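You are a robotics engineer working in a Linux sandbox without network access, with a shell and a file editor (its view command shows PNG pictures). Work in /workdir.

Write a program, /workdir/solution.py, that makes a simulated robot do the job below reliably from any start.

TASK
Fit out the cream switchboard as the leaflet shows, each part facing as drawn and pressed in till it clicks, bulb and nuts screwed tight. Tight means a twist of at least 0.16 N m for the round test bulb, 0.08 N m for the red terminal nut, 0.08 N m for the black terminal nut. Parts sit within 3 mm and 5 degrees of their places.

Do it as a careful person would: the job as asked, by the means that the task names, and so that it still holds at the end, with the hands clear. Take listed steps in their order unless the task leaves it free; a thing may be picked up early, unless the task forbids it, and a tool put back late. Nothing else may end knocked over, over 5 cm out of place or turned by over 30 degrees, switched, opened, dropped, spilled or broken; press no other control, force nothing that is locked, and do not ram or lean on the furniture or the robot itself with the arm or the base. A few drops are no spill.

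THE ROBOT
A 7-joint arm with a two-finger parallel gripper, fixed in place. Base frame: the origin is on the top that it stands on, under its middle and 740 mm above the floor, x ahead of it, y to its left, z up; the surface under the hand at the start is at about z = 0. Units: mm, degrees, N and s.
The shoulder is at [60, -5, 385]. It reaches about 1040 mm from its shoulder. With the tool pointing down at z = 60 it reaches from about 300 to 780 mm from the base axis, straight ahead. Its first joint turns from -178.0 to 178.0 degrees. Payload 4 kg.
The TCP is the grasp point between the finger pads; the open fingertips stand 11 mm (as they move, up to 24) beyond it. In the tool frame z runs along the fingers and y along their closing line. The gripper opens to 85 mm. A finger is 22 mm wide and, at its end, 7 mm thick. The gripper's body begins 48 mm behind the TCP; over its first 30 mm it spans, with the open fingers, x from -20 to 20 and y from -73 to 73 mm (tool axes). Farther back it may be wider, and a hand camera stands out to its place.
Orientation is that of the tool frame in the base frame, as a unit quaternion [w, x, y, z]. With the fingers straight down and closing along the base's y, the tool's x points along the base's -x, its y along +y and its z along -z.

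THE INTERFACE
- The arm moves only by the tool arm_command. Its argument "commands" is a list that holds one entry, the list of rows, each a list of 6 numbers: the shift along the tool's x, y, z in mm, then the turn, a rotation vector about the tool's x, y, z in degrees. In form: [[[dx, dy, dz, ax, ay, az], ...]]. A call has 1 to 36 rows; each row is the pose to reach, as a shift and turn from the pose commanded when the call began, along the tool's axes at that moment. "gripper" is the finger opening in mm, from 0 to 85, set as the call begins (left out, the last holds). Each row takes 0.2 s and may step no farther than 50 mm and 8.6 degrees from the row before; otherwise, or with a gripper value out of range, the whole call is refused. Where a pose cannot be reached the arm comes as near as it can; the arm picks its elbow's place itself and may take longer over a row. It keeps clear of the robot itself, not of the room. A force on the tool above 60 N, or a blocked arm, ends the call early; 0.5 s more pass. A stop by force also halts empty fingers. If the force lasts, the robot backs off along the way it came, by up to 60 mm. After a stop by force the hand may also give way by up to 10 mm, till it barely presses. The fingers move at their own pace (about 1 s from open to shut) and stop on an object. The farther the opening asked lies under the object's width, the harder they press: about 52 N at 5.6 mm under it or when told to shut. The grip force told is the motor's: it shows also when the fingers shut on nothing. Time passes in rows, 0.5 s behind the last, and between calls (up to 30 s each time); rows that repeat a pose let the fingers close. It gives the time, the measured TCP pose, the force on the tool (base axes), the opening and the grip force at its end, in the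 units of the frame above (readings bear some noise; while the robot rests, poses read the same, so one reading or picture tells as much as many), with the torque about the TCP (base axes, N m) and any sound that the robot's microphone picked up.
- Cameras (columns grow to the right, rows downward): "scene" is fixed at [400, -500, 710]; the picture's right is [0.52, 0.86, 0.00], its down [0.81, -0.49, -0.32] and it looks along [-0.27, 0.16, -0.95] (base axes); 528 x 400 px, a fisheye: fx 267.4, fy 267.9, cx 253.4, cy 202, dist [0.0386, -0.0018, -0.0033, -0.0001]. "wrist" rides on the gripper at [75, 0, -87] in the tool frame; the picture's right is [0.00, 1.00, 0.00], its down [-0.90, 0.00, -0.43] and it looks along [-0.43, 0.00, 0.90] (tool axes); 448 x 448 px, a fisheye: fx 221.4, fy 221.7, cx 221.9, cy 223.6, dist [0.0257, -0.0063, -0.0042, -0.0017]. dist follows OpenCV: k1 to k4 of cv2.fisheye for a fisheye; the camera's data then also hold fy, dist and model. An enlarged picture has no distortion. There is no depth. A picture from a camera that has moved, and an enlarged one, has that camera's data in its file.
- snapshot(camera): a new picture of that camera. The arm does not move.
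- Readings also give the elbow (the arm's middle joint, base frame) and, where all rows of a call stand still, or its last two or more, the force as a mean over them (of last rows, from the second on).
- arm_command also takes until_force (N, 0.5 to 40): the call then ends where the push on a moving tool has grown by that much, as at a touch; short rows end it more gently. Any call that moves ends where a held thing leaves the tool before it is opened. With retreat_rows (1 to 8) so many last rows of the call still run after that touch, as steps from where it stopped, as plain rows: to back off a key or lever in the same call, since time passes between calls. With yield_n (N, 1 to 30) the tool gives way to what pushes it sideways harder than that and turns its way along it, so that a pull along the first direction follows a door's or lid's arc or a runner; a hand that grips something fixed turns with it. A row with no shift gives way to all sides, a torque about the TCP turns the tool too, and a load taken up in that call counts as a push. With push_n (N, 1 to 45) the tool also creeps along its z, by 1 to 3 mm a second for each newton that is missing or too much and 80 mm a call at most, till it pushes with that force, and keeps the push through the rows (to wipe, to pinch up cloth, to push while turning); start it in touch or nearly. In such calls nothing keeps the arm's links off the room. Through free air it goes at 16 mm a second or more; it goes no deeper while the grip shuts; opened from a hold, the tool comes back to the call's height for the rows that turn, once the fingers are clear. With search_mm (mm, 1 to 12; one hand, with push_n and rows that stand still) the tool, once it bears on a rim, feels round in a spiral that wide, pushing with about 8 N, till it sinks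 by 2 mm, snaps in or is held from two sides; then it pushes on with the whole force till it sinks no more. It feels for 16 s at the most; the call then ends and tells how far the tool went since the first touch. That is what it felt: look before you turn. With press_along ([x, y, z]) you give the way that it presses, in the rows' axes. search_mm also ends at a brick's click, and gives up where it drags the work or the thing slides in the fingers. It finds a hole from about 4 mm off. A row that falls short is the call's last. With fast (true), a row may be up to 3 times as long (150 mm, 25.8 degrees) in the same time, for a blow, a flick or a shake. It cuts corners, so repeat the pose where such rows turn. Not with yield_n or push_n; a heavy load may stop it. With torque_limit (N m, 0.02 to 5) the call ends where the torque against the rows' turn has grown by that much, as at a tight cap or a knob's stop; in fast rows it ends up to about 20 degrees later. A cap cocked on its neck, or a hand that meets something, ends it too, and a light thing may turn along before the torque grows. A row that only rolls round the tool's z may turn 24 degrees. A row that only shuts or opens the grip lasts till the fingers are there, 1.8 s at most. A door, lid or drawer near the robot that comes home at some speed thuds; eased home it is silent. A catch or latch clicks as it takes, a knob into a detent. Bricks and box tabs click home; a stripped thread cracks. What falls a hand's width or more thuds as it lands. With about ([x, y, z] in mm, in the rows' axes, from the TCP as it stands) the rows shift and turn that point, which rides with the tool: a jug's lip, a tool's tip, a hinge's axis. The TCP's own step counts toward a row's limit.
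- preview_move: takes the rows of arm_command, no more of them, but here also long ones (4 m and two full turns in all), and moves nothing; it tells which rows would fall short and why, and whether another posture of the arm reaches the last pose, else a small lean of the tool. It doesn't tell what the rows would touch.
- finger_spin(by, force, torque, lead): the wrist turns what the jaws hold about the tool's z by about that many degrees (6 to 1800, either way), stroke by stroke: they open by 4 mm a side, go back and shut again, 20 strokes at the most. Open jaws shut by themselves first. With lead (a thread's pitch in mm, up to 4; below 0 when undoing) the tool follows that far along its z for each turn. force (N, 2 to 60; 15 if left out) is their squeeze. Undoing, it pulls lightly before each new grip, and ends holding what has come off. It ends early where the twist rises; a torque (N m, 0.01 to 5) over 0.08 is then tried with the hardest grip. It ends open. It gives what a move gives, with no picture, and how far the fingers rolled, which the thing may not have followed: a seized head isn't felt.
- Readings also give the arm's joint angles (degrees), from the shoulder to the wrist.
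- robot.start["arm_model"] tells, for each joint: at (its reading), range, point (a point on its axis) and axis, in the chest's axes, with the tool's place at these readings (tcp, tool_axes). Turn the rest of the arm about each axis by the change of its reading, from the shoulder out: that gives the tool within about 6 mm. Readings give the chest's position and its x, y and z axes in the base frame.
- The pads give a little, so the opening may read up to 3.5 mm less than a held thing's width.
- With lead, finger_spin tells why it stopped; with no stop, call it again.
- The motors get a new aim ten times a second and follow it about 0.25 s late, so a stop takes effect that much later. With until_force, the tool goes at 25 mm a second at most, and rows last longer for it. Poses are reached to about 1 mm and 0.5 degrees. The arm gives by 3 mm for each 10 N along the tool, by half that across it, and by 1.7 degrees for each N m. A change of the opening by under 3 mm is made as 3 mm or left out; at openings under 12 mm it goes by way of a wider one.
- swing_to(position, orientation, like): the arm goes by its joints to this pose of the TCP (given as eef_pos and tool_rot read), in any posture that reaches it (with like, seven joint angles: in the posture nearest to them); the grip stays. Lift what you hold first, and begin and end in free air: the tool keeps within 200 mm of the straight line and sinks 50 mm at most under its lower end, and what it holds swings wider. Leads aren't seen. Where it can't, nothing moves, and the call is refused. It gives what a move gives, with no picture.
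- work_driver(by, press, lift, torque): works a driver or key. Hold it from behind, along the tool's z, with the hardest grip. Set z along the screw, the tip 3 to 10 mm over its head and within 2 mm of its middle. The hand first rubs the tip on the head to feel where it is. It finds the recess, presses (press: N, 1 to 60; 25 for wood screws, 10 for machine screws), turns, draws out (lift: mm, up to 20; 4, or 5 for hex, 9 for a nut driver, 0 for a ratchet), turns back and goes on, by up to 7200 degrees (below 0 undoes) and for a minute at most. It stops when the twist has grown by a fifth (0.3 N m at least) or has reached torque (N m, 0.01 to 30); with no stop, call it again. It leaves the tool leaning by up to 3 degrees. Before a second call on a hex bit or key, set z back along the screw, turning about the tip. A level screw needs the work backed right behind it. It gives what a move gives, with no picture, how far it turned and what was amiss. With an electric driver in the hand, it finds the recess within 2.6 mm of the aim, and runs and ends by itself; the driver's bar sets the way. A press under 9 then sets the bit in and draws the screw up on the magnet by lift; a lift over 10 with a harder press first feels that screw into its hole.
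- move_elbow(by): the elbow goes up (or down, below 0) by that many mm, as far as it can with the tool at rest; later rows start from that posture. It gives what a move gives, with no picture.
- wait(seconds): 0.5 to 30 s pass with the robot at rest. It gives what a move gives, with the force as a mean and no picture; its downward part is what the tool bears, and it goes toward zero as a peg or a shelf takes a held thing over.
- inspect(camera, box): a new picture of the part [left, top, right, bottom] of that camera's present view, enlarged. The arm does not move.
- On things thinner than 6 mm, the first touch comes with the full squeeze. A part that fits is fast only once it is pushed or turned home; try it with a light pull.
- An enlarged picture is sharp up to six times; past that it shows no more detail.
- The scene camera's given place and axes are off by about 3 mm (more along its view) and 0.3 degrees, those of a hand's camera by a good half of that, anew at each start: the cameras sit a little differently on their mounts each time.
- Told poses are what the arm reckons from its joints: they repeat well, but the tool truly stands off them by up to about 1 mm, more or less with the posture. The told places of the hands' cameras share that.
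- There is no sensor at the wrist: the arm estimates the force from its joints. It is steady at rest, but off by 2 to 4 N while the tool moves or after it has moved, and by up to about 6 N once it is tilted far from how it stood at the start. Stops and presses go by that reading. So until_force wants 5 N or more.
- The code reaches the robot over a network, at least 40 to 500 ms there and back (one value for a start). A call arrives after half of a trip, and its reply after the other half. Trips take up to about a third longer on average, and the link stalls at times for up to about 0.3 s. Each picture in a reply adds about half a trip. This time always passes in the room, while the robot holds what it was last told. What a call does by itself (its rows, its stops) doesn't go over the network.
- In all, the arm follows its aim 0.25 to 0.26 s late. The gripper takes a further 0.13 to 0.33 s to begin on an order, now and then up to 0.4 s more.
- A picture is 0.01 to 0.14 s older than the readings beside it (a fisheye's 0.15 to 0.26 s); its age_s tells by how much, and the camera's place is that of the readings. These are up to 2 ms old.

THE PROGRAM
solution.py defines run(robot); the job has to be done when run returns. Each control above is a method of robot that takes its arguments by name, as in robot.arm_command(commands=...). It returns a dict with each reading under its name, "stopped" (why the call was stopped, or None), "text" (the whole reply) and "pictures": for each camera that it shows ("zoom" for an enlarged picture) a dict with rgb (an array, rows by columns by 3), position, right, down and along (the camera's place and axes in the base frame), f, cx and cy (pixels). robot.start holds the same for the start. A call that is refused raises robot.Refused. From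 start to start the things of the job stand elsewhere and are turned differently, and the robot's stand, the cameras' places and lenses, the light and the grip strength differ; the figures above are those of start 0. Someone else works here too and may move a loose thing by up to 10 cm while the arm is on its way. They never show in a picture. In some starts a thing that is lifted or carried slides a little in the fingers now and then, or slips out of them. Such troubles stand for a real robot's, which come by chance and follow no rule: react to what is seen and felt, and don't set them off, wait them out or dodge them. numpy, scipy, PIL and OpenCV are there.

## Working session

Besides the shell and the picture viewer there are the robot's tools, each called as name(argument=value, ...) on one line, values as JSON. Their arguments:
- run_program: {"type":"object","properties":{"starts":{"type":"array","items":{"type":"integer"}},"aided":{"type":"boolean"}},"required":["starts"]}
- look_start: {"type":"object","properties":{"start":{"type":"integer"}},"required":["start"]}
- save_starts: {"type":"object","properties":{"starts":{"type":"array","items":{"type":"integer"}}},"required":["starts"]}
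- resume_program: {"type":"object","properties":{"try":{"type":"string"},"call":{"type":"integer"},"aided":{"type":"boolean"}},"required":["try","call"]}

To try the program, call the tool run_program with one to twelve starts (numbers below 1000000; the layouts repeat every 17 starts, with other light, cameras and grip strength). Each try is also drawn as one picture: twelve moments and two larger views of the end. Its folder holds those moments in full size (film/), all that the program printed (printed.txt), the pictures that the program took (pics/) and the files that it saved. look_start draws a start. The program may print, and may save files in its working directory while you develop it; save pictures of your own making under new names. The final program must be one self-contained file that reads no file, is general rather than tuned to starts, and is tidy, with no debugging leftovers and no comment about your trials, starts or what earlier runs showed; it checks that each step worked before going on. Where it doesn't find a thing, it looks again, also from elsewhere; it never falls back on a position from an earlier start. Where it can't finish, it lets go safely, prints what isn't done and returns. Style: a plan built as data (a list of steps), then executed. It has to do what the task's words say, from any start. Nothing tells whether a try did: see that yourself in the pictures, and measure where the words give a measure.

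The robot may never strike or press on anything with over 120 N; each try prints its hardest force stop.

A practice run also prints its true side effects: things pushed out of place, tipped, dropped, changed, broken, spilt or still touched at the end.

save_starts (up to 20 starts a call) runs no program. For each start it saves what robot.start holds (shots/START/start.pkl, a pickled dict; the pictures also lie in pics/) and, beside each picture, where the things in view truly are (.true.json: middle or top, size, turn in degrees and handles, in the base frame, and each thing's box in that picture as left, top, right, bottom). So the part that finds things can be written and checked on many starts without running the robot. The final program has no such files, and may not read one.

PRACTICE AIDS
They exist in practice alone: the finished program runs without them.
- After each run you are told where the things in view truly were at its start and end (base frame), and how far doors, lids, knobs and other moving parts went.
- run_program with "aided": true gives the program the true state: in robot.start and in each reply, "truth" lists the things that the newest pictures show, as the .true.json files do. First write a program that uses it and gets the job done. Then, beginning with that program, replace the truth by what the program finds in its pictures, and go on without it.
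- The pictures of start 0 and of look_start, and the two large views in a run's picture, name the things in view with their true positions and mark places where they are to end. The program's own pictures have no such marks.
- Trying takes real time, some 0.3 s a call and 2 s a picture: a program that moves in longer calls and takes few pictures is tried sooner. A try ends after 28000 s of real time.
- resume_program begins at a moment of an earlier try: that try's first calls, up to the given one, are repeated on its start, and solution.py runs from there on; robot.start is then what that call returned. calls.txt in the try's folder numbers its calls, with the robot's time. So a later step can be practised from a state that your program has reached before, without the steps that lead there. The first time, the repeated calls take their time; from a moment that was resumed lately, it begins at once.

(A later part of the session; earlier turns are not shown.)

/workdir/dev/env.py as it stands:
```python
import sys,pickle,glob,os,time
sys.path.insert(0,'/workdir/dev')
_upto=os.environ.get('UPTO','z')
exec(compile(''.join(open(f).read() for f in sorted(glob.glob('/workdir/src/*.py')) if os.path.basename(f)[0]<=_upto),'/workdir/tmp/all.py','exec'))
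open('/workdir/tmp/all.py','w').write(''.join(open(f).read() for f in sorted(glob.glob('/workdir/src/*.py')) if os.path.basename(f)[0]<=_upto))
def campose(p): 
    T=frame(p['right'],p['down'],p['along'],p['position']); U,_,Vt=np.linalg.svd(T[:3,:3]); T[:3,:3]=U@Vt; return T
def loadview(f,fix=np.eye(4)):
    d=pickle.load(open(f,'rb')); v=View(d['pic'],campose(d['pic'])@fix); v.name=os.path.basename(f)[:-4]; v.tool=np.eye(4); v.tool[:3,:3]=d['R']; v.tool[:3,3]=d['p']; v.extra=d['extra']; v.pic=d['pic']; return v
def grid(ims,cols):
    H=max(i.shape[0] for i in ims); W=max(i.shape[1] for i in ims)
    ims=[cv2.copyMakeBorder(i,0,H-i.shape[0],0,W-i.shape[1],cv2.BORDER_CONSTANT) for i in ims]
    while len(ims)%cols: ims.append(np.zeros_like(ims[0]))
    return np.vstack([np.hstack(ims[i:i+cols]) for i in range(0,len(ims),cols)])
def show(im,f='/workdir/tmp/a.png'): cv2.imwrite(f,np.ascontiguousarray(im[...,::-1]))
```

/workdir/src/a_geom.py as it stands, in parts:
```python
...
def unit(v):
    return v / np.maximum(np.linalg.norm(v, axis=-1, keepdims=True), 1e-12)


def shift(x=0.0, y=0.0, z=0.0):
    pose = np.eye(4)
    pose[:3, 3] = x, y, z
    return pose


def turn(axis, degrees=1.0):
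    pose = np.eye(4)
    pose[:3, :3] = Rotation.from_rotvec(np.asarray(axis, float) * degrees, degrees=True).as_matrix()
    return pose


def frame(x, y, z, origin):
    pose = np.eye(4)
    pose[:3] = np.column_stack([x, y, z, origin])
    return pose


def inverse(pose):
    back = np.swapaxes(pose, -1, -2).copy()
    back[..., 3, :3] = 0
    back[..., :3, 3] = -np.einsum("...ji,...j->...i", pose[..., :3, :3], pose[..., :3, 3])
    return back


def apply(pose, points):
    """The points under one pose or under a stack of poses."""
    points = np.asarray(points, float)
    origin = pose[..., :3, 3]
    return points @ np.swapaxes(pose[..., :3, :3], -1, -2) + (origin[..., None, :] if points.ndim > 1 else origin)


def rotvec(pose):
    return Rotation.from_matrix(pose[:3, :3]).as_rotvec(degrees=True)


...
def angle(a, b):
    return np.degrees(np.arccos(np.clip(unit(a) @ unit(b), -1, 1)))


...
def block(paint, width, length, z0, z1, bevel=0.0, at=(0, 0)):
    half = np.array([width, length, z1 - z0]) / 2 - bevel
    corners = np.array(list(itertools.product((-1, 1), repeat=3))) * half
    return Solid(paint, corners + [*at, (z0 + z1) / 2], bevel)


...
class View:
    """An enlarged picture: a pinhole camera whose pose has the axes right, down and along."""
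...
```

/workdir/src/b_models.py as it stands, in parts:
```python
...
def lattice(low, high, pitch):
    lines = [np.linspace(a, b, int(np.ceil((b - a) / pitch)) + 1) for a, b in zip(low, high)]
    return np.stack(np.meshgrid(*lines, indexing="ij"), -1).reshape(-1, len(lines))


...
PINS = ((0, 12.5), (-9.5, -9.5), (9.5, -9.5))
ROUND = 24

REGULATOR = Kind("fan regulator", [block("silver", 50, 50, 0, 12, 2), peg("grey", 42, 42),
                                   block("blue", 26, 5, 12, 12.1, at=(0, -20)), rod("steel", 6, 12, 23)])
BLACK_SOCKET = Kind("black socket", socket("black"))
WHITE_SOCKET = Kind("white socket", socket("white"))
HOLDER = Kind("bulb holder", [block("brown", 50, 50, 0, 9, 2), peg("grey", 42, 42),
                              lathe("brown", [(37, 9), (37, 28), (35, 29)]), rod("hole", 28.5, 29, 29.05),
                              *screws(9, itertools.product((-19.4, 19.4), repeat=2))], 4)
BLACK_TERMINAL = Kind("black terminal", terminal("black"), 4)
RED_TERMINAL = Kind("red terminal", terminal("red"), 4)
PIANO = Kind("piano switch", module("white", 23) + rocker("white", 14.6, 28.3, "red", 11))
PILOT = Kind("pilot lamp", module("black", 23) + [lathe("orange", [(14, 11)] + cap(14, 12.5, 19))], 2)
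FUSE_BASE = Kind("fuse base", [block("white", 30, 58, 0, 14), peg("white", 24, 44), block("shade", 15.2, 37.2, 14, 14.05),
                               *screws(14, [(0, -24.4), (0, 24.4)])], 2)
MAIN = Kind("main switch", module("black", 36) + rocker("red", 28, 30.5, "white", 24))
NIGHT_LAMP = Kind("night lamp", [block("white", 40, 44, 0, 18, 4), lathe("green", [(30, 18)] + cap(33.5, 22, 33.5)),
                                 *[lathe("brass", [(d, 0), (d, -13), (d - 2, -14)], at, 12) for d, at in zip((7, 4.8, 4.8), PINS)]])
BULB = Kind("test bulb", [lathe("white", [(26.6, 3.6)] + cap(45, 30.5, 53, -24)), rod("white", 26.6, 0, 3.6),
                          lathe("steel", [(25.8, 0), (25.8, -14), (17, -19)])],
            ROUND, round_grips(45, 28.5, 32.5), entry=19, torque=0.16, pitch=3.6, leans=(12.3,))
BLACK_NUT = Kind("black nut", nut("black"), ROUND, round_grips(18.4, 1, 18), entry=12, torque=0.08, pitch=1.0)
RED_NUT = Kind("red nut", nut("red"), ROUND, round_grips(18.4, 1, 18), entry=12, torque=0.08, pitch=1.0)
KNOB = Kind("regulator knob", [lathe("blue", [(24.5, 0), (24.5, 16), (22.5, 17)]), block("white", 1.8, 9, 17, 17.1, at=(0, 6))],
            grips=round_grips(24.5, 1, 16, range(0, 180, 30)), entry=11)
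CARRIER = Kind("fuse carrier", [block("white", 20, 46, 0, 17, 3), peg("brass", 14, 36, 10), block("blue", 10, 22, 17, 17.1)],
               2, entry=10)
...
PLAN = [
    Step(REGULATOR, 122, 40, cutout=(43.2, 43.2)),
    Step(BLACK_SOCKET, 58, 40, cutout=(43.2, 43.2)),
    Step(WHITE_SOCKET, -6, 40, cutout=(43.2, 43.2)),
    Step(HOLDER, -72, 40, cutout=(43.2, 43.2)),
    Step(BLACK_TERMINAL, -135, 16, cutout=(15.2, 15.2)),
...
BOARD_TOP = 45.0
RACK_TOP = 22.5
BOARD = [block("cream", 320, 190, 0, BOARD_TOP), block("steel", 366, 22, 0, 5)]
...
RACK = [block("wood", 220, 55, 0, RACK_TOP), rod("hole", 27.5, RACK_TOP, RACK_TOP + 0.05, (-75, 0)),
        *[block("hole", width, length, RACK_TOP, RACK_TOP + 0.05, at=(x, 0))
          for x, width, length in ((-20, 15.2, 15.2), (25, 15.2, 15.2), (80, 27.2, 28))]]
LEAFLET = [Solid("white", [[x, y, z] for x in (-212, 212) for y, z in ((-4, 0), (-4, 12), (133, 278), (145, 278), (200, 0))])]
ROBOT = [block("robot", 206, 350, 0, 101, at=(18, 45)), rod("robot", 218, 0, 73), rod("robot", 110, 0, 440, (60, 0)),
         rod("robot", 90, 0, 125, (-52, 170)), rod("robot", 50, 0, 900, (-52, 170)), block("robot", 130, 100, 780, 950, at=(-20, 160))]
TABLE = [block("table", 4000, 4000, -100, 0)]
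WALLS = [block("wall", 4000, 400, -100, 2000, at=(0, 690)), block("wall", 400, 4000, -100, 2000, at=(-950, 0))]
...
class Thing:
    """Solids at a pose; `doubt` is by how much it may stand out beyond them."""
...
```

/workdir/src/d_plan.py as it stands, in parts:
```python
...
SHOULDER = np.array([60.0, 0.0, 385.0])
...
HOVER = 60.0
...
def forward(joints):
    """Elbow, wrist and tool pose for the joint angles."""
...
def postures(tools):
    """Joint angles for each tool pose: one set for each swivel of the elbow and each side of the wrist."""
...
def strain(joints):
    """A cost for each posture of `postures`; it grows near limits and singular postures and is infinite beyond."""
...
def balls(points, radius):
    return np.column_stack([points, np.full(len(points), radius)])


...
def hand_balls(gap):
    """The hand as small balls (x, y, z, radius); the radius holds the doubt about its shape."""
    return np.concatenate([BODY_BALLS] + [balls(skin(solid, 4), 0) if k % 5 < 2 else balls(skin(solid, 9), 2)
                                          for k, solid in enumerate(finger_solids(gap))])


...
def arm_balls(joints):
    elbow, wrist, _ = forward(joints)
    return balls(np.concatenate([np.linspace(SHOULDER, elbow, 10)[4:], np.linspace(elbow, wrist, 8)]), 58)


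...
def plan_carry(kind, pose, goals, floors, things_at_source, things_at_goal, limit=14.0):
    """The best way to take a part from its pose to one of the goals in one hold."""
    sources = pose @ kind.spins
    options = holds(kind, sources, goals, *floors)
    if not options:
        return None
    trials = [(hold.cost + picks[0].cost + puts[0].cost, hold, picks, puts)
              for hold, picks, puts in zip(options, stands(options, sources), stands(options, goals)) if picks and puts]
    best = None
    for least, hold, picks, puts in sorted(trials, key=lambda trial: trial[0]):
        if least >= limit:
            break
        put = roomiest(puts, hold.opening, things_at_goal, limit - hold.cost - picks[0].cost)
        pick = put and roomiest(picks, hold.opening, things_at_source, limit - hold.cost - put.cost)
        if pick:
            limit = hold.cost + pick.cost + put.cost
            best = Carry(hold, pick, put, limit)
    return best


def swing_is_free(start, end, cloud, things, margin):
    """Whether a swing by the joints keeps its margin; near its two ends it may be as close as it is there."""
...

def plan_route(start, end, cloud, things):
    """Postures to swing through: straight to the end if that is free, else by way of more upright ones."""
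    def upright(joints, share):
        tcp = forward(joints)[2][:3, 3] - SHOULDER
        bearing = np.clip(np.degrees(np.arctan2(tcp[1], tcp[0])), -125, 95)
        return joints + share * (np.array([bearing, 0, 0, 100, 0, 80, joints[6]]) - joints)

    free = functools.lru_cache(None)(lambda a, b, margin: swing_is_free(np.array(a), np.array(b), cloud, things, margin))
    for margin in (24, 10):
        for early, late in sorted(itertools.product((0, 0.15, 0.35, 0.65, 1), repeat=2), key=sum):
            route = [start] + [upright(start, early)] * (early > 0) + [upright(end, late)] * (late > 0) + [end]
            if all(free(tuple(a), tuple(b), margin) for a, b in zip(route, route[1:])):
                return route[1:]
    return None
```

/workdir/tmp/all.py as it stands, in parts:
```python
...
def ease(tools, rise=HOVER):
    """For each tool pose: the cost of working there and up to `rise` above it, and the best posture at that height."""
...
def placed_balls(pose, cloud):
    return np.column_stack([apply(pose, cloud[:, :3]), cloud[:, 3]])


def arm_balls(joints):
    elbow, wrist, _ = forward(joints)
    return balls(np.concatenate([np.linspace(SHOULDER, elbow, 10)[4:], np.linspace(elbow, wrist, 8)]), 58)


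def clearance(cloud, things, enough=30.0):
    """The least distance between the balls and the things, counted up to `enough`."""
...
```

```bash
cd /workdir && sed -i 's/^ROUND = 24/ROUND = 12/' src/b_models.py && sed -i 's/        if least >= limit:/        if least >= limit - 0.15:/' src/d_plan.py && cat > src/e_arm.py <<'E'


# ---------------------------------------------------------------------------------------------------------------------
# The arm and its camera
# ---------------------------------------------------------------------------------------------------------------------

class Setback(Exception):
    """A step did not go as planned; the job looks again and tries anew."""


def tool_pose(reading):
    pose = shift(*reading["eef_pos"])
    pose[:3, :3] = Rotation.from_quat(np.roll(reading["tool_rot"], -1)).as_matrix()
    return pose


def camera_pose(picture):
    pose = frame(picture["right"], picture["down"], picture["along"], picture["position"])
    pose[:3, :3] = Rotation.from_matrix(pose[:3, :3]).as_matrix()
    return pose


class Arm:
    def __init__(self, robot):
        self.robot, self.sounds = robot, []
        self.note(robot.start)
        self.lens = robot.start["pictures"]["wrist"]
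        self.mount = inverse(self.pose) @ camera_pose(self.lens)
        self.mount_error = np.eye(4)

    def note(self, reply):
        self.reply, self.pose = reply, tool_pose(reply)
        self.joints, self.gap = np.array(reply["joint angles"], float), reply["finger_gap"]
        self.force = np.array(reply.get("mean force", reply["wrist_force"]), float)
        if reply.get("heard"):
            self.sounds.append(str(reply["heard"]))
        return reply["stopped"]

    def send(self, rows, **options):
        return self.note(self.robot.arm_command(commands=[np.asarray(rows, float).tolist()], **options))

    def stay(self, rows=1, **options):
        return self.send(np.zeros((rows, 6)), **options)

    def rest(self):
        self.note(self.robot.wait(seconds=0.5))

    def grip(self, opening):
        self.stay(gripper=float(np.clip(opening, 0, 85)))

    def glide(self, target, step=25.0, **options):
        """Moves the tool straight to the target; tells why it stopped short, if it did."""
        change = inverse(self.pose) @ target
        twist = np.concatenate([change[:3, 3], rotvec(change)])
        count = int(np.clip(np.ceil(max(np.linalg.norm(twist[:3]) / step, np.linalg.norm(twist[3:]) / 5)), 1, 35))
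        return self.send(np.minimum(np.arange(1, count + 2) / count, 1)[:, None] * twist, **options)

    def miss(self, target):
        change = inverse(self.pose) @ target
        return max(np.linalg.norm(change[:3, 3]), np.linalg.norm(rotvec(change)))

    def reach(self, target, within=2.0, **options):
        """Glides to the target, and again while it is off by more than `within` mm or degrees."""
        for _ in range(5):
            if self.glide(target, **options) and self.miss(target) > 2:
                raise Setback(f"the arm was stopped ({self.reply['stopped']})")
            if self.miss(target) < within:
                return
        if self.miss(target) > 2:
            raise Setback("the arm fell short")

    def swing(self, joints):
        """Swings to a posture, in parts where the tool would stray far from the straight line."""
        track = np.array([forward(q)[2][:3, 3] for q in np.linspace(self.joints, joints, 9)])
        strays = np.linalg.norm(track - np.linspace(track[0], track[-1], 9), axis=1).max() > 150
        if strays or track[:, 2].min() < track[[0, -1], 2].min() - 30:
            self.swing((self.joints + joints) / 2)
            return self.swing(joints)
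        tool = forward(joints)[2]
        quaternion = np.roll(Rotation.from_matrix(tool[:3, :3]).as_quat(), 1)
        try:
            reply = self.robot.swing_to(position=tool[:3, 3].tolist(), orientation=quaternion.tolist(), like=joints.tolist())
        except self.robot.Refused as refusal:
            raise Setback(f"a swing was refused ({refusal})") from None
        if self.note(reply):
            raise Setback(f"a swing was stopped ({reply['stopped']})")

    def look(self, points):
        """An enlarged picture of the hand camera that takes in these points; None if they are out of its view."""
        local = apply(inverse(self.pose @ self.mount), points)
        off_axis = np.arctan2(np.linalg.norm(local[:, :2], axis=1), local[:, 2])
        bent = off_axis * np.polyval([*self.lens["dist"][::-1], 1], off_axis ** 2)
        pixels = unit(local[:, :2]) * bent[:, None] * (self.lens["f"], self.lens["fy"]) + (self.lens["cx"], self.lens["cy"])
        box = np.clip(np.concatenate([pixels.min(0), pixels.max(0)]), 30, 417).round().astype(int)
        if off_axis.min() > 1 or min(box[2:] - box[:2]) < 16:
            return None
        picture = self.robot.inspect(camera="wrist", box=box.tolist())["pictures"]["zoom"]
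        return View(picture, camera_pose(picture) @ self.mount_error)
E
cat > dev/t_common.py <<'E'


import pickle
def say(tag,arm):
    r=arm.reply; print(tag,r['eef_pos'],'F',np.round(arm.force,1),'T',r['torque'],'gap',r['finger_gap'],'t',r['t'],'|',(r['stopped'] or '')[:150],'|',{k:v for k,v in r.items() if k not in KEYS})
KEYS=('stopped','text','t','eef_pos','tool_rot','wrist_force','torque','finger_gap','finger_force','joint angles','elbow','pictures','truth','chest position','chest axes','mean force',"joints allow a turn about the tool's z of")
def snap(arm,name,P,rad=45):
    v=arm.look(P+lattice([-rad]*3,[rad]*3,2*rad)*0.7)
    if v is None: print('no view',name); return
    pickle.dump(dict(pic=dict(rgb=v.rgb.astype(np.uint8),f=v.f,cx=v.centre[0],cy=v.centre[1],right=v.pose[:3,0],down=v.pose[:3,1],along=v.pose[:3,2],position=v.eye),p=arm.pose[:3,3],R=arm.pose[:3,:3],extra=arm.gap),open(name+'.pkl','wb'))
def level(k,R):
    R=R@shift(*-k.middle); return shift(z=-apply(R,k.corners)[:,2].min())@R
def mk(k,x,y,yaw,tilt=0): return Thing(k.solids,shift(x,y)@turn(Z,yaw)@level(k,turn(Y,-tilt)),0,k)
BP=shift(270,149.4)@turn(Z,270)
FIXED=[Thing(BOARD,BP),Thing(RACK,BP@shift(-315.5,115)),Thing(LEAFLET,BP@shift(0,235)@turn(Z,5)),Thing(ROBOT,np.eye(4)),Thing(TABLE,np.eye(4)),Thing(WALLS,BP)]
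PARTS=dict(rt=mk(RED_TERMINAL,421,619,-23,90),bt=mk(BLACK_TERMINAL,517,466,70,90),holder=mk(HOLDER,127,333,-67),ws=mk(WHITE_SOCKET,418,-5,-150),bs=mk(BLACK_SOCKET,316,-193,-28),reg=mk(REGULATOR,391,-324,-37),main=mk(MAIN,433,176,74),fuse=mk(FUSE_BASE,276,591,-38),pilot=mk(PILOT,440,248,22,90),
 p1=mk(PIANO,348,-103,-119,90),p2=mk(PIANO,252,-111,29,90),p3=mk(PIANO,170,-121,-123),p4=mk(PIANO,154,-218,95,90),car=mk(CARRIER,201,428,-33,90),knob=mk(KNOB,414,-117,40),rn=mk(RED_NUT,518,-183,0),bn=mk(BLACK_NUT,432,-191,0),
 lamp=mk(NIGHT_LAMP,234.3,342.6,116,-90),bulb=Thing(BULB.solids,shift(295.5,428.5,16.1)@turn(Z,12)@turn(X,-77.7),0,BULB))
def others(p): return FIXED+[o for o in PARTS.values() if o is not p]
def travel(arm,joints,p=None,hold=None):
    cloud=hand_balls(round(arm.gap))
    if hold: cloud=np.concatenate([cloud,balls(apply(inverse(hold.tool),p.kind.corners),3)])
    route=plan_route(arm.joints,joints,cloud,others(p if hold else None))
    for q in route: arm.swing(q)
def seat(k,n=0):
    st=[s for s in PLAN if s.kind is k][n]; return BP@shift(st.x,st.y,BOARD_TOP+st.z)
def fetch(arm,name,goals,floor):
    p=PARTS[name]; c=plan_carry(p.kind,p.pose,goals,(p.floor if hasattr(p,'floor') else 0,floor),others(p),others(p))
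    tl=lambda T:round(angle(T[:3,2],-Z)*(1 if T[2,0]>=0 else -1))
    print('==',name,'w%.0f hold %.1f pick %.1f (%d) put %.1f (%d)'%(c.hold.width,c.hold.cost,c.pick.cost,tl(c.pick.tool),c.put.cost,tl(c.put.tool)))
    arm.grip(c.hold.opening); travel(arm,c.pick.joints); arm.reach(shift(z=30)@c.pick.tool,0.6)
    if arm.glide(c.pick.tool,5,until_force=8): say('STOP',arm)
    arm.reach(c.pick.tool,0.6); arm.grip(c.hold.width-8); say('grip',arm)
    arm.reach(shift(z=HOVER)@c.pick.tool); travel(arm,c.put.joints,p,c.hold); arm.rest(); snap(arm,name+'_1',(arm.pose@inverse(c.hold.tool))[:3,3]); return p,c
def lower(arm,name,p,c,extra=2,force=8):
    arm.reach(shift(z=p.kind.entry+4)@c.put.tool,0.5); snap(arm,name+'_2',c.put.part[:3,3]+[0,0,15])
    arm.glide(shift(z=-extra)@c.put.tool,1.5,until_force=force); say('down %s'%np.round(arm.pose[:3,3]-c.put.tool[:3,3],1),arm)
def press(arm,c,levels=(15,25,35,45)):
    for n in levels:
        arm.stay(10,push_n=n,press_along=(arm.pose[:3,:3].T@-Z).tolist()); say('push%d %s'%(n,np.round(arm.pose[:3,3]-c.put.tool[:3,3],1)),arm)
        if arm.reply.get('heard'): break
def leave(arm,name,p,c):
    arm.grip(c.hold.opening); snap(arm,name+'_3',c.put.part[:3,3]+[0,0,10]); arm.reach(shift(z=HOVER)@c.put.tool); p.pose=c.put.part; arm.rest(); snap(arm,name+'_4',c.put.part[:3,3]+[0,0,10])
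def fit_in(arm,name,n=0):
    k=PARTS[name].kind; S=seat(k,n); p,c=fetch(arm,name,S@k.spins,S[2,3]); lower(arm,name,p,c); press(arm,c); leave(arm,name,p,c)
def stand_up(arm,name,x,y):
    k=PARTS[name].kind; p,c=fetch(arm,name,np.array([shift(x,y)@turn(Z,a)@k.rests[0] for a in range(0,360,30)]),0)
    arm.reach(shift(z=5)@c.put.tool,0.5); arm.glide(shift(z=-3)@c.put.tool,1,until_force=5); say('set %s'%np.round(arm.pose[:3,3]-c.put.tool[:3,3],1),arm); leave(arm,name+'s',p,c)
def into_rack(arm,name,x,z):
    k=PARTS[name].kind; S=FIXED[1].pose@shift(x,0,z); p,c=fetch(arm,name,S@k.spins,RACK_TOP); lower(arm,name+'r',p,c,10,5); c.put.part=arm.pose@inverse(c.hold.tool); c.put.part=shift(z=c.put.part[2,3]-z)@S; c.put.tool=arm.pose; leave(arm,name+'r',p,c); p.floor=RACK_TOP
E
cat > dev/t1.py <<'E'
def run(robot):
    arm=Arm(robot)
    fit_in(arm,'reg'); fit_in(arm,'ws'); fit_in(arm,'holder')
    fit_in(arm,'bt')
    into_rack(arm,'rt',-20,RACK_TOP); fit_in(arm,'rt')
    stand_up(arm,'p1',380,-100); fit_in(arm,'p1')
    fit_in(arm,'fuse')
    fit_in(arm,'knob'); fit_in(arm,'car'); fit_in(arm,'lamp')
E
cat > dev/mk.sh <<'E'
#!/bin/bash
cd /workdir; cat src/*.py "$@" > solution.py; python3 -c "import ast;ast.parse(open('solution.py').read())"
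E
chmod +x dev/mk.sh; dev/mk.sh dev/t_common.py dev/t1.py
```

```text
(no output)
```

run_program(starts=[0], aided=true)

```text
start 0: the program crashed; ended at 117 s after 77 calls; force stops 0; side effects: none; picture: runs/012_start0/film.png
truly, at the start (base frame, mm): red terminal middle [421.0, 619.0, 10.0], turned -23.0 degrees; black terminal middle [517.0, 466.0, 10.0], turned 70.0 degrees; bulb holder middle [127.0, 333.0, 22.0], turned -67.0 degrees; white socket middle [418.0, -5.0, 15.0], turned -150.0 degrees; black socket middle [316.0, -193.0, 15.0], turned -28.0 degrees; fan regulator middle [391.0, -324.0, 19.0], turned -37.0 degrees; main switch middle [433.0, 176.0, 16.0], turned 74.0 degrees; fuse base middle [276.0, 591.0, 14.0], turned -38.0 degrees; pilot lamp middle [440.0, 248.0, 12.0], turned 22.0 degrees; piano switch middle [348.0, -103.0, 12.0], turned -119.0 degrees; piano switch middle [252.0, -111.0, 12.0], turned 29.0 degrees; piano switch middle [170.0, -121.0, 16.0], turned -123.0 degrees; piano switch middle [154.0, -218.0, 12.0], turned 95.0 degrees; fuse carrier middle [201.0, 428.0, 10.0], turned -33.0 degrees; regulator knob middle [414.0, -117.0, 9.0], turned 40.0 degrees; red terminal nut middle [518.0, -183.0, 10.0], turned 167.0 degrees
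truly, at the end (base frame, mm): red terminal middle [421.0, 619.0, 10.0], turned -23.0 degrees; black terminal middle [517.0, 466.0, 10.0], turned 70.0 degrees; bulb holder middle [70.0, 368.0, 22.0], turned -67.0 degrees; white socket middle [310.0, 156.0, 46.0], turned -90.0 degrees; black socket middle [316.0, -193.0, 15.0], turned -28.0 degrees; fan regulator middle [310.0, 28.0, 50.0], turned -90.0 degrees; main switch middle [433.0, 176.0, 16.0], turned 74.0 degrees; pilot lamp middle [440.0, 248.0, 12.0], turned 22.0 degrees; piano switch middle [348.0, -103.0, 12.0], turned -119.0 degrees; piano switch middle [252.0, -111.0, 12.0], turned 29.0 degrees; piano switch middle [170.0, -121.0, 16.0], turned -123.0 degrees; piano switch middle [154.0, -218.0, 12.0], turned 95.0 degrees; fuse carrier middle [201.0, 428.0, 10.0], turned -33.0 degrees; regulator knob middle [414.0, -117.0, 9.0], turned 40.0 degrees; red terminal nut middle [518.0, -183.0, 10.0], turned 167.0 degrees; black terminal nut middle [432.0, -191.0, 10.0], turned 156.0 degrees
) put 0.4 (-6)
grip [418.9, -6.7, 42.2] F [0.4 1.1 1.5] T [-0.16, 0.01, 0.0] gap 50.2 t 47.7 |  | {}
down [-0.1  0.3  1.6] [312.0, 155.7, 74.6] F [1.  2.7 1.5] T [-0.25, 0.09, 0.07] gap 50.2 t 60.2 | stopped in row 14: the force on the tool changed by as much as was asked; the commanded pose now lies on the row's line, as far along as the tool got | {'stopped in row 14': "the force on the tool changed by as much as was asked; the commanded pose now lies on the row's line, as far along as the tool got"}
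push15 [0.  0.3 1.4] [312.1, 155.7, 74.4] F [ 0.6  3.2 13.7] T [-0.28, 0.19, 0.08] gap 50.2 t 62.7 |  | {}
push25 [0.2 0.4 1.3] [312.3, 155.8, 74.3] F [-0.3  2.6 24.3] T [-0.29, 0.22, 0.07] gap 50.2 t 65.3 |  | {}
push35 [-0.1  0.9  0.1] [312.0, 156.3, 73.1] F [-2.5  4.  33.3] T [-0.46, 0.17, 0.03] gap 50.2 t 67.8 |  | {'heard': 'snap'}
== holder w50 hold 2.7 pick 0.1 (-6) put 1.0 (-6)
grip [126.5, 335.1, 38.6] F [ 0.4  1.9 -0. ] T [-0.33, -0.02, -0.13] gap 42.2 t 84.3 |  | {}
down [ 0.4 -0.1 -1.2] [310.4, 223.4, 68.3] F [-0.6  0.6  2.3] T [-0.07, -0.06, -0.04] gap 42.6 t 98.0 |  | {}
push15 [ 0.6 -0.2 -1.3] [310.6, 223.3, 68.2] F [-2.  -0.7 14.3] T [0.0, 0.02, -0.02] gap 42.9 t 100.5 |  | {}
push25 [ 0.4 -0.  -1. ] [310.4, 223.5, 68.5] F [-3.  -2.4 24.3] T [0.07, 0.14, -0.03] gap 40.3 t 103.0 |  | {}
push35 [ 0.5 -0.  -1.1] [310.5, 223.5, 68.4] F [-3.6 -3.7 34. ] T [0.14, 0.21, -0.02] gap 40.7 t 105.6 |  | {}
push45 [ 0.8 -0.2 -1.3] [310.8, 223.3, 68.2] F [-4.2 -3.9 44.5] T [0.24, 0.4, -0.02] gap 41.0 t 108.2 |  | {}
== bt w20 hold 5.3 pick 0.6 (-24) put 4.4 (66)
Traceback (most recent call last):
  File "solution.py", line 806, in run
    fit_in(arm,'bt')
    ~~~~~~^^^^^^^^^^
  File "solution.py", line 797, in fit_in
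    k=PARTS[name].kind; S=seat(k,n); p,c=fetch(arm,name,S@k.spins,S[2,3]); lower(arm,name,p,c); press(arm,c); leave(arm,name,p,c)
                                         ~~~~~^^^^^^^^^^^^^^^^^^^^^^^^^^^
  File "solution.py", line 783, in fetch
    arm.grip(c.hold.opening); travel(arm,c.pick.joints); arm.reach(shift(z=30)@c.pick.tool,0.6)
                              ~~~~~~^^^^^^^^^^^^^^^^^^^
  File "solution.py", line 776, in travel
    for q in route: arm.swing(q)
             ^^^^^
TypeError: 'NoneType' object is not iterable
```

```bash
cd /workdir && head -8 runs/012_start0/printed.txt | cut -c1-200; cat runs/012_start0/calls.txt | sed -n '52,77p' | cut -c1-220; cat > /tmp/r.py <<'E'
import sys; sys.path.insert(0,'/workdir/dev')
from env import *
exec(open('/workdir/dev/t_common.py').read())
for n,k in (('reg',REGULATOR),('ws',WHITE_SOCKET)): PARTS[n].pose=seat(k)
p=PARTS['holder']; c0=plan_carry(p.kind,p.pose,seat(HOLDER)@p.kind.spins,(0,45),others(p),others(p)); p.pose=c0.put.part
p=PARTS['bt']; c=plan_carry(p.kind,p.pose,seat(p.kind)@p.kind.spins,(0,45),others(p),others(p))
print(c0.put.joints.round(),c.pick.joints.round())
cloud=hand_balls(29)
for q in np.linspace(c0.put.joints,c.pick.joints,12):
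    cl=np.concatenate([placed_balls(forward(q)[2],cloud),arm_balls(q)]); print(forward(q)[2][:3,3].round(),[round(clearance(cl,[t],99)) for t in FIXED])
E
python3 /tmp/r.py
```

```text
== reg w50 hold 2.0 pick 0.1 (-6) put 1.0 (-6)
grip [392.8, -322.4, 39.6] F [ 1.3 -0.3 -0.1] T [0.01, 0.15, -0.01] gap 50.2 t 12.9 |  | {}
down [0.4 0.2 1.3] [312.5, 27.6, 71.8] F [0.8 2.2 7.7] T [-0.05, 0.0, -0.08] gap 50.2 t 27.4 |  | {}
push15 [0.5 0.2 1.2] [312.6, 27.6, 71.7] F [ 0.3  1.5 14.1] T [-0.06, 0.03, -0.1] gap 50.2 t 30.0 |  | {}
push25 [0.2 0.8 0.2] [312.3, 28.2, 70.7] F [-0.   2.3 23.7] T [-0.11, 0.08, -0.07] gap 50.2 t 32.5 |  | {'heard': 'snap'}
== ws w50 hold 1.9 pick 0.1 (-6) put 0.4 (-6)
grip [418.9, -6.7, 42.2] F [0.4 1.1 1.5] T [-0.16, 0.01, 0.0] gap 50.2 t 47.7 |  | {}
down [-0.1  0.3  1.6] [312.0, 155.7, 74.6] F [1.  2.7 1.5] T [-0.25, 0.09, 0.07] gap 50.2 t 60.2 | stopped in row 14: the force on the tool changed by as much as was asked; the commanded pose now lies
52 79.8 s arm_command
53 82.0 s arm_command
54 82.9 s arm_command
55 84.3 s arm_command
56 85.6 s arm_command
57 86.9 s swing_to
58 89.2 s swing_to
59 90.2 s wait
60 90.3 s inspect
61 91.5 s arm_command
62 92.4 s arm_command
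63 93.4 s arm_command
64 94.3 s arm_command
65 94.4 s inspect
66 98.0 s arm_command
67 100.5 s arm_command
68 103.0 s arm_command
69 105.6 s arm_command
70 108.2 s arm_command
71 110.4 s arm_command
72 110.4 s inspect
73 111.8 s arm_command
74 112.8 s arm_command
75 113.9 s wait
76 113.9 s inspect
77 117.3 s arm_command
[ 46.  35.   0. 123.   9.  26.  36.] [ 39.  54.   0.  90. 140. -19.  67.]
[310. 224. 130.] [60, 99, 99, 40, 99, 99]
[363. 243. 126.] [54, 97, 99, 37, 99, 99]
[410. 270. 126.] [53, 82, 90, 33, 98, 99]
[449. 301. 129.] [63, 76, 54, 30, 98, 99]
[480. 335. 132.] [86, 78, 27, 26, 99, 99]
[502. 368. 135.] [97, 83, 16, 22, 99, 99]
[515. 399. 136.] [99, 95, 11, 20, 99, 99]
[520. 425. 134.] [99, 99, 11, 24, 99, 99]
[520. 444. 129.] [99, 94, 12, 28, 98, 99]
[517. 455. 120.] [97, 86, 13, 32, 90, 99]
[513. 457. 108.] [90, 75, 12, 35, 80, 99]
[511. 449.  93.] [89, 69, 17, 39, 67, 99]
```

```bash
cd /workdir && cat >> /tmp/r.py <<'E'
t=time.time(); print(plan_route(c0.put.joints,c.pick.joints,cloud,others(None)),time.time()-t)
up=np.array([45,0,0,100,0,80,67.])
for a,b in ((c0.put.joints,up),(up,c.pick.joints)):
  for q in np.linspace(a,b,10):
    cl=np.concatenate([placed_balls(forward(q)[2],cloud),arm_balls(q)]); print(forward(q)[2][:3,3].round(),[round(clearance(cl,[t],99)) for t in FIXED])
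E
python3 /tmp/r.py | tail -21
```

```text
None 1.424790859222412
[310. 224. 130.] [60, 99, 99, 40, 99, 99]
[319. 230. 160.] [90, 99, 99, 47, 99, 99]
[325. 235. 192.] [99, 99, 99, 53, 99, 99]
[328. 238. 226.] [99, 99, 99, 48, 99, 99]
[328. 240. 261.] [99, 99, 99, 34, 99, 99]
[325. 240. 297.] [99, 99, 99, 22, 99, 99]
[318. 238. 334.] [99, 99, 99, 10, 99, 99]
[308. 234. 370.] [99, 99, 99, 12, 99, 99]
[295. 228. 406.] [99, 99, 99, 8, 99, 99]
[279. 219. 442.] [99, 99, 99, 20, 99, 99]
[279. 219. 442.] [99, 99, 99, 20, 99, 99]
[389. 213. 425.] [99, 99, 99, 20, 99, 99]
[488. 221. 423.] [99, 99, 99, 13, 99, 99]
[569. 250. 424.] [99, 99, 99, 31, 99, 99]
[627. 299. 416.] [99, 99, 99, 56, 99, 99]
[657. 361. 389.] [99, 99, 83, 49, 99, 77]
[656. 420. 337.] [99, 99, 42, 38, 99, 73]
[627. 462. 264.] [99, 99, 12, 26, 99, 99]
[575. 475. 179.] [99, 99, 20, 27, 99, 99]
[511. 449.  93.] [89, 69, 17, 39, 67, 99]
```

```bash
cd /workdir && python3 - <<'E'
s=open('src/d_plan.py').read()
i=s.index('def plan_route')
s=s[:i]+'''def ways_out(joints):
    """Chains of postures that lead from this one up into free air: straight up, then toward an upright arm."""
    tool = forward(joints)[2]
    chain = [joints]
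    for rise in (50, 120, 200):
        options = postures((shift(z=rise) @ tool)[None])[0]
        jump = np.where(np.isfinite(strain(options)), np.abs(options - chain[-1]).max(1), np.inf)
        if jump.min() > 45:
            break
        chain.append(options[jump.argmin()])
    bearing = np.degrees(np.arctan2(*(tool[:3, 3] - SHOULDER)[1::-1]))
    upright = np.array([np.clip(bearing, -125, 85), 0, 0, 100, 0, 80, joints[6]])
    chains = [chain[:k + 1] for k in range(len(chain))]
    return chains + [way + [way[-1] + share * (upright - way[-1])] for way in (chains[0], chains[-1]) for share in (0.3, 1)]


def plan_route(start, end, cloud, things):
    """Postures to swing through: straight to the end if that is free, else by way of higher ones."""
    @functools.lru_cache(None)
    def free(a, b, margin):
        return swing_is_free(np.array(a), np.array(b), cloud, things, margin)

    routes = [out + back[::-1] for out in ways_out(start) for back in ways_out(end)]
    routes.sort(key=lambda route: np.sum(np.abs(np.diff(route, axis=0)).max(1) + 15))
    for margin, route in itertools.product((24, 10), routes):
        if all(free(tuple(a), tuple(b), margin) for a, b in zip(route, route[1:])):
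            return route[1:]
    return None
'''
s=s.replace("np.linspace(SHOULDER, elbow, 10)[4:], np.linspace(elbow, wrist, 8)]), 58)","np.linspace(SHOULDER, elbow, 10)[5:], np.linspace(elbow, wrist, 8)]), 52)")
open('src/d_plan.py','w').write(s)
s=open('src/b_models.py').read()
s=s.replace(''', rod("robot", 50, 0, 900, (-52, 170)), block("robot", 130, 100, 780, 950, at=(-20, 160))]''',''', rod("robot", 46, 0, 900, (-52, 170))]''').replace('rod("robot", 110, 0, 440, (60, 0))','rod("robot", 104, 0, 430, (60, 0))')
open('src/b_models.py','w').write(s)
E
python3 /tmp/r.py | tail -22 | head -2 | cut -c1-600
sed -i "s/holder=mk(HOLDER,127,333,-67)/holder=mk(HOLDER,70,368,-67)/" dev/t_common.py; dev/mk.sh dev/t_common.py dev/t1.py
```

```text
       148.63274188, -23.69141583,  57.88266894]), array([ 39.05482382,  54.22373413,   0.        ,  90.00451098,
       140.19502544, -19.06912468,  66.93412737])] 5.434428691864014
```

run_program(starts=[0], aided=true)

```text
start 0: the program crashed; ended at 153 s after 103 calls; force stops 0; side effects: tb post black is still touched; picture: runs/013_start0/film.png
truly, at the start (base frame, mm): red terminal middle [421.0, 619.0, 10.0], turned -23.0 degrees; black terminal middle [517.0, 466.0, 10.0], turned 70.0 degrees; bulb holder middle [127.0, 333.0, 22.0], turned -67.0 degrees; white socket middle [418.0, -5.0, 15.0], turned -150.0 degrees; black socket middle [316.0, -193.0, 15.0], turned -28.0 degrees; fan regulator middle [391.0, -324.0, 19.0], turned -37.0 degrees; main switch middle [433.0, 176.0, 16.0], turned 74.0 degrees; fuse base middle [276.0, 591.0, 14.0], turned -38.0 degrees; pilot lamp middle [440.0, 248.0, 12.0], turned 22.0 degrees; piano switch middle [348.0, -103.0, 12.0], turned -119.0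 degrees; piano switch middle [252.0, -111.0, 12.0], turned 29.0 degrees; piano switch middle [170.0, -121.0, 16.0], turned -123.0 degrees; piano switch middle [154.0, -218.0, 12.0], turned 95.0 degrees; fuse carrier middle [201.0, 428.0, 10.0], turned -33.0 degrees; regulator knob middle [414.0, -117.0, 9.0], turned 40.0 degrees; red terminal nut middle [518.0, -183.0, 10.0], turned 167.0 degrees
truly, at the end (base frame, mm): red terminal middle [421.0, 619.0, 10.0], turned -23.0 degrees; black terminal middle [517.0, 466.0, 69.0], turned 104.0 degrees; bulb holder middle [127.0, 333.0, 22.0], turned -67.0 degrees; white socket middle [310.0, 156.0, 46.0], turned -90.0 degrees; black socket middle [316.0, -193.0, 15.0], turned -28.0 degrees; fan regulator middle [310.0, 28.0, 50.0], turned -90.0 degrees; main switch middle [433.0, 176.0, 16.0], turned 74.0 degrees; fuse base middle [276.0, 591.0, 14.0], turned -38.0 degrees; pilot lamp middle [440.0, 248.0, 12.0], turned 22.0 degrees; piano switch middle [348.0, -103.0, 12.0], turned -119.0 degrees; piano switch middle [252.0, -111.0, 12.0], turned 29.0 degrees; piano switch middle [170.0, -121.0, 16.0], turned -123.0 degrees; piano switch middle [154.0, -218.0, 12.0], turned 95.0 degrees; fuse carrier middle [201.0, 428.0, 10.0], turned -33.0 degrees; regulator knob middle [414.0, -117.0, 9.0], turned 40.0 degrees; red terminal nut middle [518.0, -183.0, 10.0], turned 167.0 degrees
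'snap'}
== holder w50 hold 2.2 pick 0.3 (0) put 1.2 (0)
grip [69.8, 368.2, 37.6] F [1.  0.8 0.2] T [-0.2, 0.12, -0.04] gap 42.2 t 93.6 |  | {}
down [ 0.6  0.2 -1.1] [310.6, 221.6, 67.4] F [-0.3  1.4  2.1] T [-0.15, -0.12, 0.06] gap 42.2 t 109.1 |  | {}
push15 [ 0.9  0.1 -1.3] [310.9, 221.5, 67.2] F [-0.  -1.6 14.4] T [-0.15, -0.05, 0.07] gap 42.9 t 111.7 |  | {}
push25 [ 1.   0.1 -1. ] [311.0, 221.5, 67.5] F [-0.9 -2.6 24.2] T [-0.24, -0.02, 0.03] gap 40.7 t 114.2 |  | {}
push35 [ 1.   0.1 -1. ] [311.0, 221.5, 67.5] F [-2.1 -3.5 34.6] T [-0.32, 0.07, 0.04] gap 40.7 t 116.8 |  | {}
push45 [ 1.3  0.1 -1.1] [311.3, 221.5, 67.4] F [-2.7 -4.2 44.4] T [-0.34, 0.16, 0.04] gap 41.4 t 119.3 |  | {}
== bt w20 hold 5.3 pick 0.6 (-24) put 4.4 (66)
STOP [510.1, 450.5, 54.8] F [1.6 0.4 0.2] T [-0.26, 0.17, 0.01] gap 29.3 t 146.6 | stopped in row 4: the force on the tool changed by as much as was asked; the commanded pose now lies on the row's line, as far along as the tool got | {'stopped in row 4': "the force on the tool changed by as much as was asked; the commanded pose now lies on the row's line, as far along as the tool got"}
grip [511.1, 449.3, 33.7] F [0.9 1.1 0.4] T [-0.29, 0.02, 0.01] gap 20.1 t 151.3 |  | {}
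Traceback (most recent call last):
  File "solution.py", line 820, in run
    fit_in(arm,'bt')
    ~~~~~~^^^^^^^^^^
  File "solution.py", line 811, in fit_in
    k=PARTS[name].kind; S=seat(k,n); p,c=fetch(arm,name,S@k.spins,S[2,3]); lower(arm,name,p,c); press(arm,c); leave(arm,name,p,c)
                                         ~~~~~^^^^^^^^^^^^^^^^^^^^^^^^^^^
  File "solution.py", line 800, in fetch
    arm.reach(shift(z=HOVER)@c.pick.tool); travel(arm,c.put.joints,p,c.hold); arm.rest(); snap(arm,name+'_1',(arm.pose@inverse(c.hold.tool))[:3,3]); return p,c
                                           ~~~~~~^^^^^^^^^^^^^^^^^^^^^^^^^^^
  File "solution.py", line 790, in travel
    for q in route: arm.swing(q)
                    ~~~~~~~~~^^^
  File "solution.py", line 745, in swing
    self.swing((self.joints + joints) / 2)
    ~~~~~~~~~~^^^^^^^^^^^^^^^^^^^^^^^^^^^^
  File "solution.py", line 752, in swing
    raise Setback(f"a swing was refused ({refusal})") from None
<run_path>.Setback: a swing was refused (it found no way there; nothing moved)
```

```bash
cd /workdir && tail -4 runs/013_start0/calls.txt; cat > /tmp/r2.py <<'E'
import sys; sys.path.insert(0,'/workdir/dev')
from env import *
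exec(open('/workdir/dev/t_common.py').read())
for n,k in (('reg',REGULATOR),('ws',WHITE_SOCKET),('holder',HOLDER)): PARTS[n].pose=seat(k)
p=PARTS['bt']; c=plan_carry(p.kind,p.pose,seat(p.kind)@p.kind.spins,(0,45),others(p),others(p))
print(c.pick.joints.round(),c.put.joints.round())
r=plan_route(c.pick.joints,c.put.joints,hand_balls(20),others(p))
for a,b in zip([c.pick.joints]+r,r):
  print()
  for q in np.linspace(a,b,5): print(q.round(),[x.round() for x in forward(q)[:2]],forward(q)[2][:3,3].round())
E
python3 /tmp/r2.py
```

```text
99 148.5 s arm_command
100 149.4 s arm_command
101 151.3 s arm_command
102 152.7 s arm_command
[ 39.  54.   0.  90. 140. -19.  67.] [  69.   77.   -0.   58. -160. -108.   15.]

[ 39.  54.   0.  90. 140. -19.  67.] [array([325., 215., 631.]), array([468., 331., 376.])] [511. 449.  93.]
[ 45.  54.  -0.  85.  77. -27.  54.] [array([300., 243., 631.]), array([444., 389., 392.])] [488. 631. 204.]
[ 52.  54.  -0.  80.  14. -35.  41.] [array([271., 268., 631.]), array([410., 444., 411.])] [563. 709. 358.]
[ 58.  54.  -0.  75. -49. -44.  28.] [array([240., 290., 631.]), array([369., 496., 431.])] [644. 633. 396.]
[  64.   54.   -0.   70. -112.  -52.   15.] [array([207., 308., 631.]), array([319., 541., 452.])] [568. 540. 268.]

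[  64.   54.   -0.   70. -112.  -52.   15.] [array([207., 308., 631.]), array([319., 541., 452.])] [568. 540. 268.]
[  66.   60.   -0.   67. -124.  -66.   15.] [array([211., 332., 595.]), array([314., 560., 404.])] [529. 468. 202.]
[  67.   66.   -0.   64. -136.  -80.   15.] [array([212., 353., 557.]), array([307., 574., 355.])] [462. 399. 153.]
[  68.   72.   -0.   61. -148.  -94.   15.] [array([210., 370., 517.]), array([297., 584., 304.])] [377. 344. 127.]
[  69.   77.   -0.   58. -160. -108.   15.] [array([207., 384., 476.]), array([286., 590., 253.])] [286. 308. 127.]
```

View /workdir/runs/013_start0/film.png

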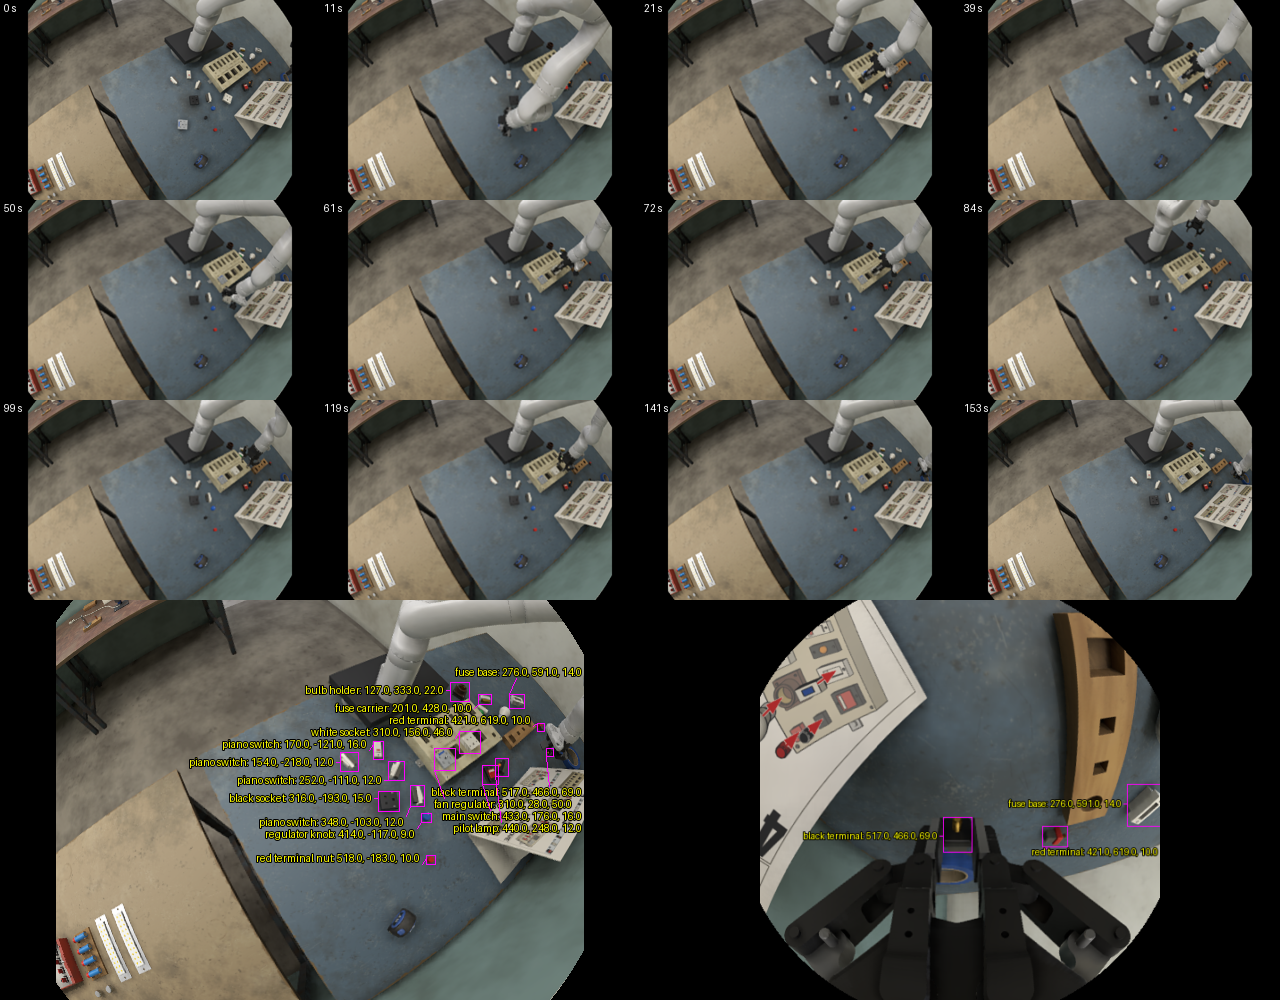

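```bash
cd /workdir && cat > dev/t2.py <<'E'
def run(robot):
    arm=Arm(robot); q0=arm.joints.copy(); print(q0)
    def tr(q):
        q=np.array(q,float); t=arm.reply['t']; a=arm.joints; tool=forward(q)[2]
        try:
            arm.note(robot.swing_to(position=tool[:3,3].tolist(),orientation=np.roll(Rotation.from_matrix(tool[:3,:3]).as_quat(),1).tolist(),like=q.tolist())); print('ok',q.round(),arm.joints,'dq %.0f dt %.1f'%(np.abs(q-a).max(),arm.reply['t']-t)); return True
        except robot.Refused as e: print('refused',q.round(),e)
    mid=np.array([52,54,0,80,14,-35,41.])
    for s in (1,0.5,0.25,0.1):
        if tr(q0+s*(mid-q0)): break
    tr(mid); tr([64,54,0,70,-112,-52,15]); tr([69,77,0,58,-160,-108,15])
    tr([45,20,0,100,0,60,0])
    # goal inside the leaflet / close over the board
    for z in (330,250,150):
        T=shift(570,150,z)@turn(Z,180)@turn(Y,180); tr(ease(T[None],1)[1][0]) if z>300 else print(robot.preview_move(commands=[[[0,0,330-z,0,0,0]]])['text'][:300])
E
dev/mk.sh dev/t_common.py dev/t2.py; sed -i 's/self.lens = robot.start\["pictures"\]\["wrist"\]/self.lens = robot.start["pictures"].get("wrist") or robot.snapshot(camera="wrist")["pictures"]["wrist"]/' solution.py src/e_arm.py
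```

```text
(no output)
```

resume_program(try="013_start0", call=102, aided=true)

```text
start 0: the program ran to its end; ended at 174 s after 10 calls; force stops 0; side effects: tb post black is still touched; picture: runs/014_start0/film.png
truly, at the start (base frame, mm): red terminal middle [421.0, 619.0, 10.0], turned -23.0 degrees; black terminal middle [517.0, 466.0, 10.0], turned 70.0 degrees; bulb holder middle [127.0, 333.0, 22.0], turned -67.0 degrees; white socket middle [418.0, -5.0, 15.0], turned -150.0 degrees; black socket middle [316.0, -193.0, 15.0], turned -28.0 degrees; fan regulator middle [391.0, -324.0, 19.0], turned -37.0 degrees; main switch middle [433.0, 176.0, 16.0], turned 74.0 degrees; fuse base middle [276.0, 591.0, 14.0], turned -38.0 degrees; pilot lamp middle [440.0, 248.0, 12.0], turned 22.0 degrees; piano switch middle [348.0, -103.0, 12.0], turned -119.0 degrees; piano switch middle [252.0, -111.0, 12.0], turned 29.0 degrees; piano switch middle [170.0, -121.0, 16.0], turned -123.0 degrees; piano switch middle [154.0, -218.0, 12.0], turned 95.0 degrees; fuse carrier middle [201.0, 428.0, 10.0], turned -33.0 degrees; regulator knob middle [414.0, -117.0, 9.0], turned 40.0 degrees; red terminal nut middle [518.0, -183.0, 10.0], turned 167.0 degrees
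truly, at the end (base frame, mm): red terminal middle [421.0, 619.0, 10.0], turned -23.0 degrees; black terminal middle [286.0, 285.0, 111.0], turned 90.0 degrees; bulb holder middle [127.0, 333.0, 22.0], turned -67.0 degrees; white socket middle [310.0, 156.0, 46.0], turned -90.0 degrees; black socket middle [316.0, -193.0, 15.0], turned -28.0 degrees; fan regulator middle [310.0, 28.0, 50.0], turned -90.0 degrees; main switch middle [433.0, 176.0, 16.0], turned 74.0 degrees; pilot lamp middle [440.0, 248.0, 12.0], turned 22.0 degrees; piano switch middle [348.0, -103.0, 12.0], turned -119.0 degrees; piano switch middle [252.0, -111.0, 12.0], turned 29.0 degrees; piano switch middle [170.0, -121.0, 16.0], turned -123.0 degrees; piano switch middle [154.0, -218.0, 12.0], turned 95.0 degrees; fuse carrier middle [201.0, 428.0, 10.0], turned -33.0 degrees; regulator knob middle [414.0, -117.0, 9.0], turned 40.0 degrees; red terminal nut middle [518.0, -183.0, 10.0], turned 167.0 degrees; black terminal nut middle [432.0, -191.0, 10.0], turned 156.0 degrees
[ 40.   54.2   1.5  90.  138.1 -19.7  68.4]
refused [ 52.  54.   0.  80.  14. -35.  41.] it found no way there; nothing moved
ok [ 46.  54.   1.  85.  76. -27.  55.] [ 45.3  54.   -0.5  85.   76.6 -26.5  55.2] dq 62 dt 4.2
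ok [ 52.  54.   0.  80.  14. -35.  41.] [ 52.4  54.    0.9  79.9  14.4 -35.2  40.2] dq 63 dt 4.5
refused [  64.   54.    0.   70. -112.  -52.   15.] it found no way there; nothing moved
ok [  69.   77.    0.   58. -160. -108.   15.] [  67.1   77.1   -4.4   58.  -157.2 -108.7   12.8] dq 174 dt 12.1
refused [ 45.  20.   0. 100.   0.  60.   0.] it found no way there; nothing moved
refused [ 16.  33.   0.  74.   0.  72. -16.] it found no way there; nothing moved
every row is in reach
every row is in reach
```

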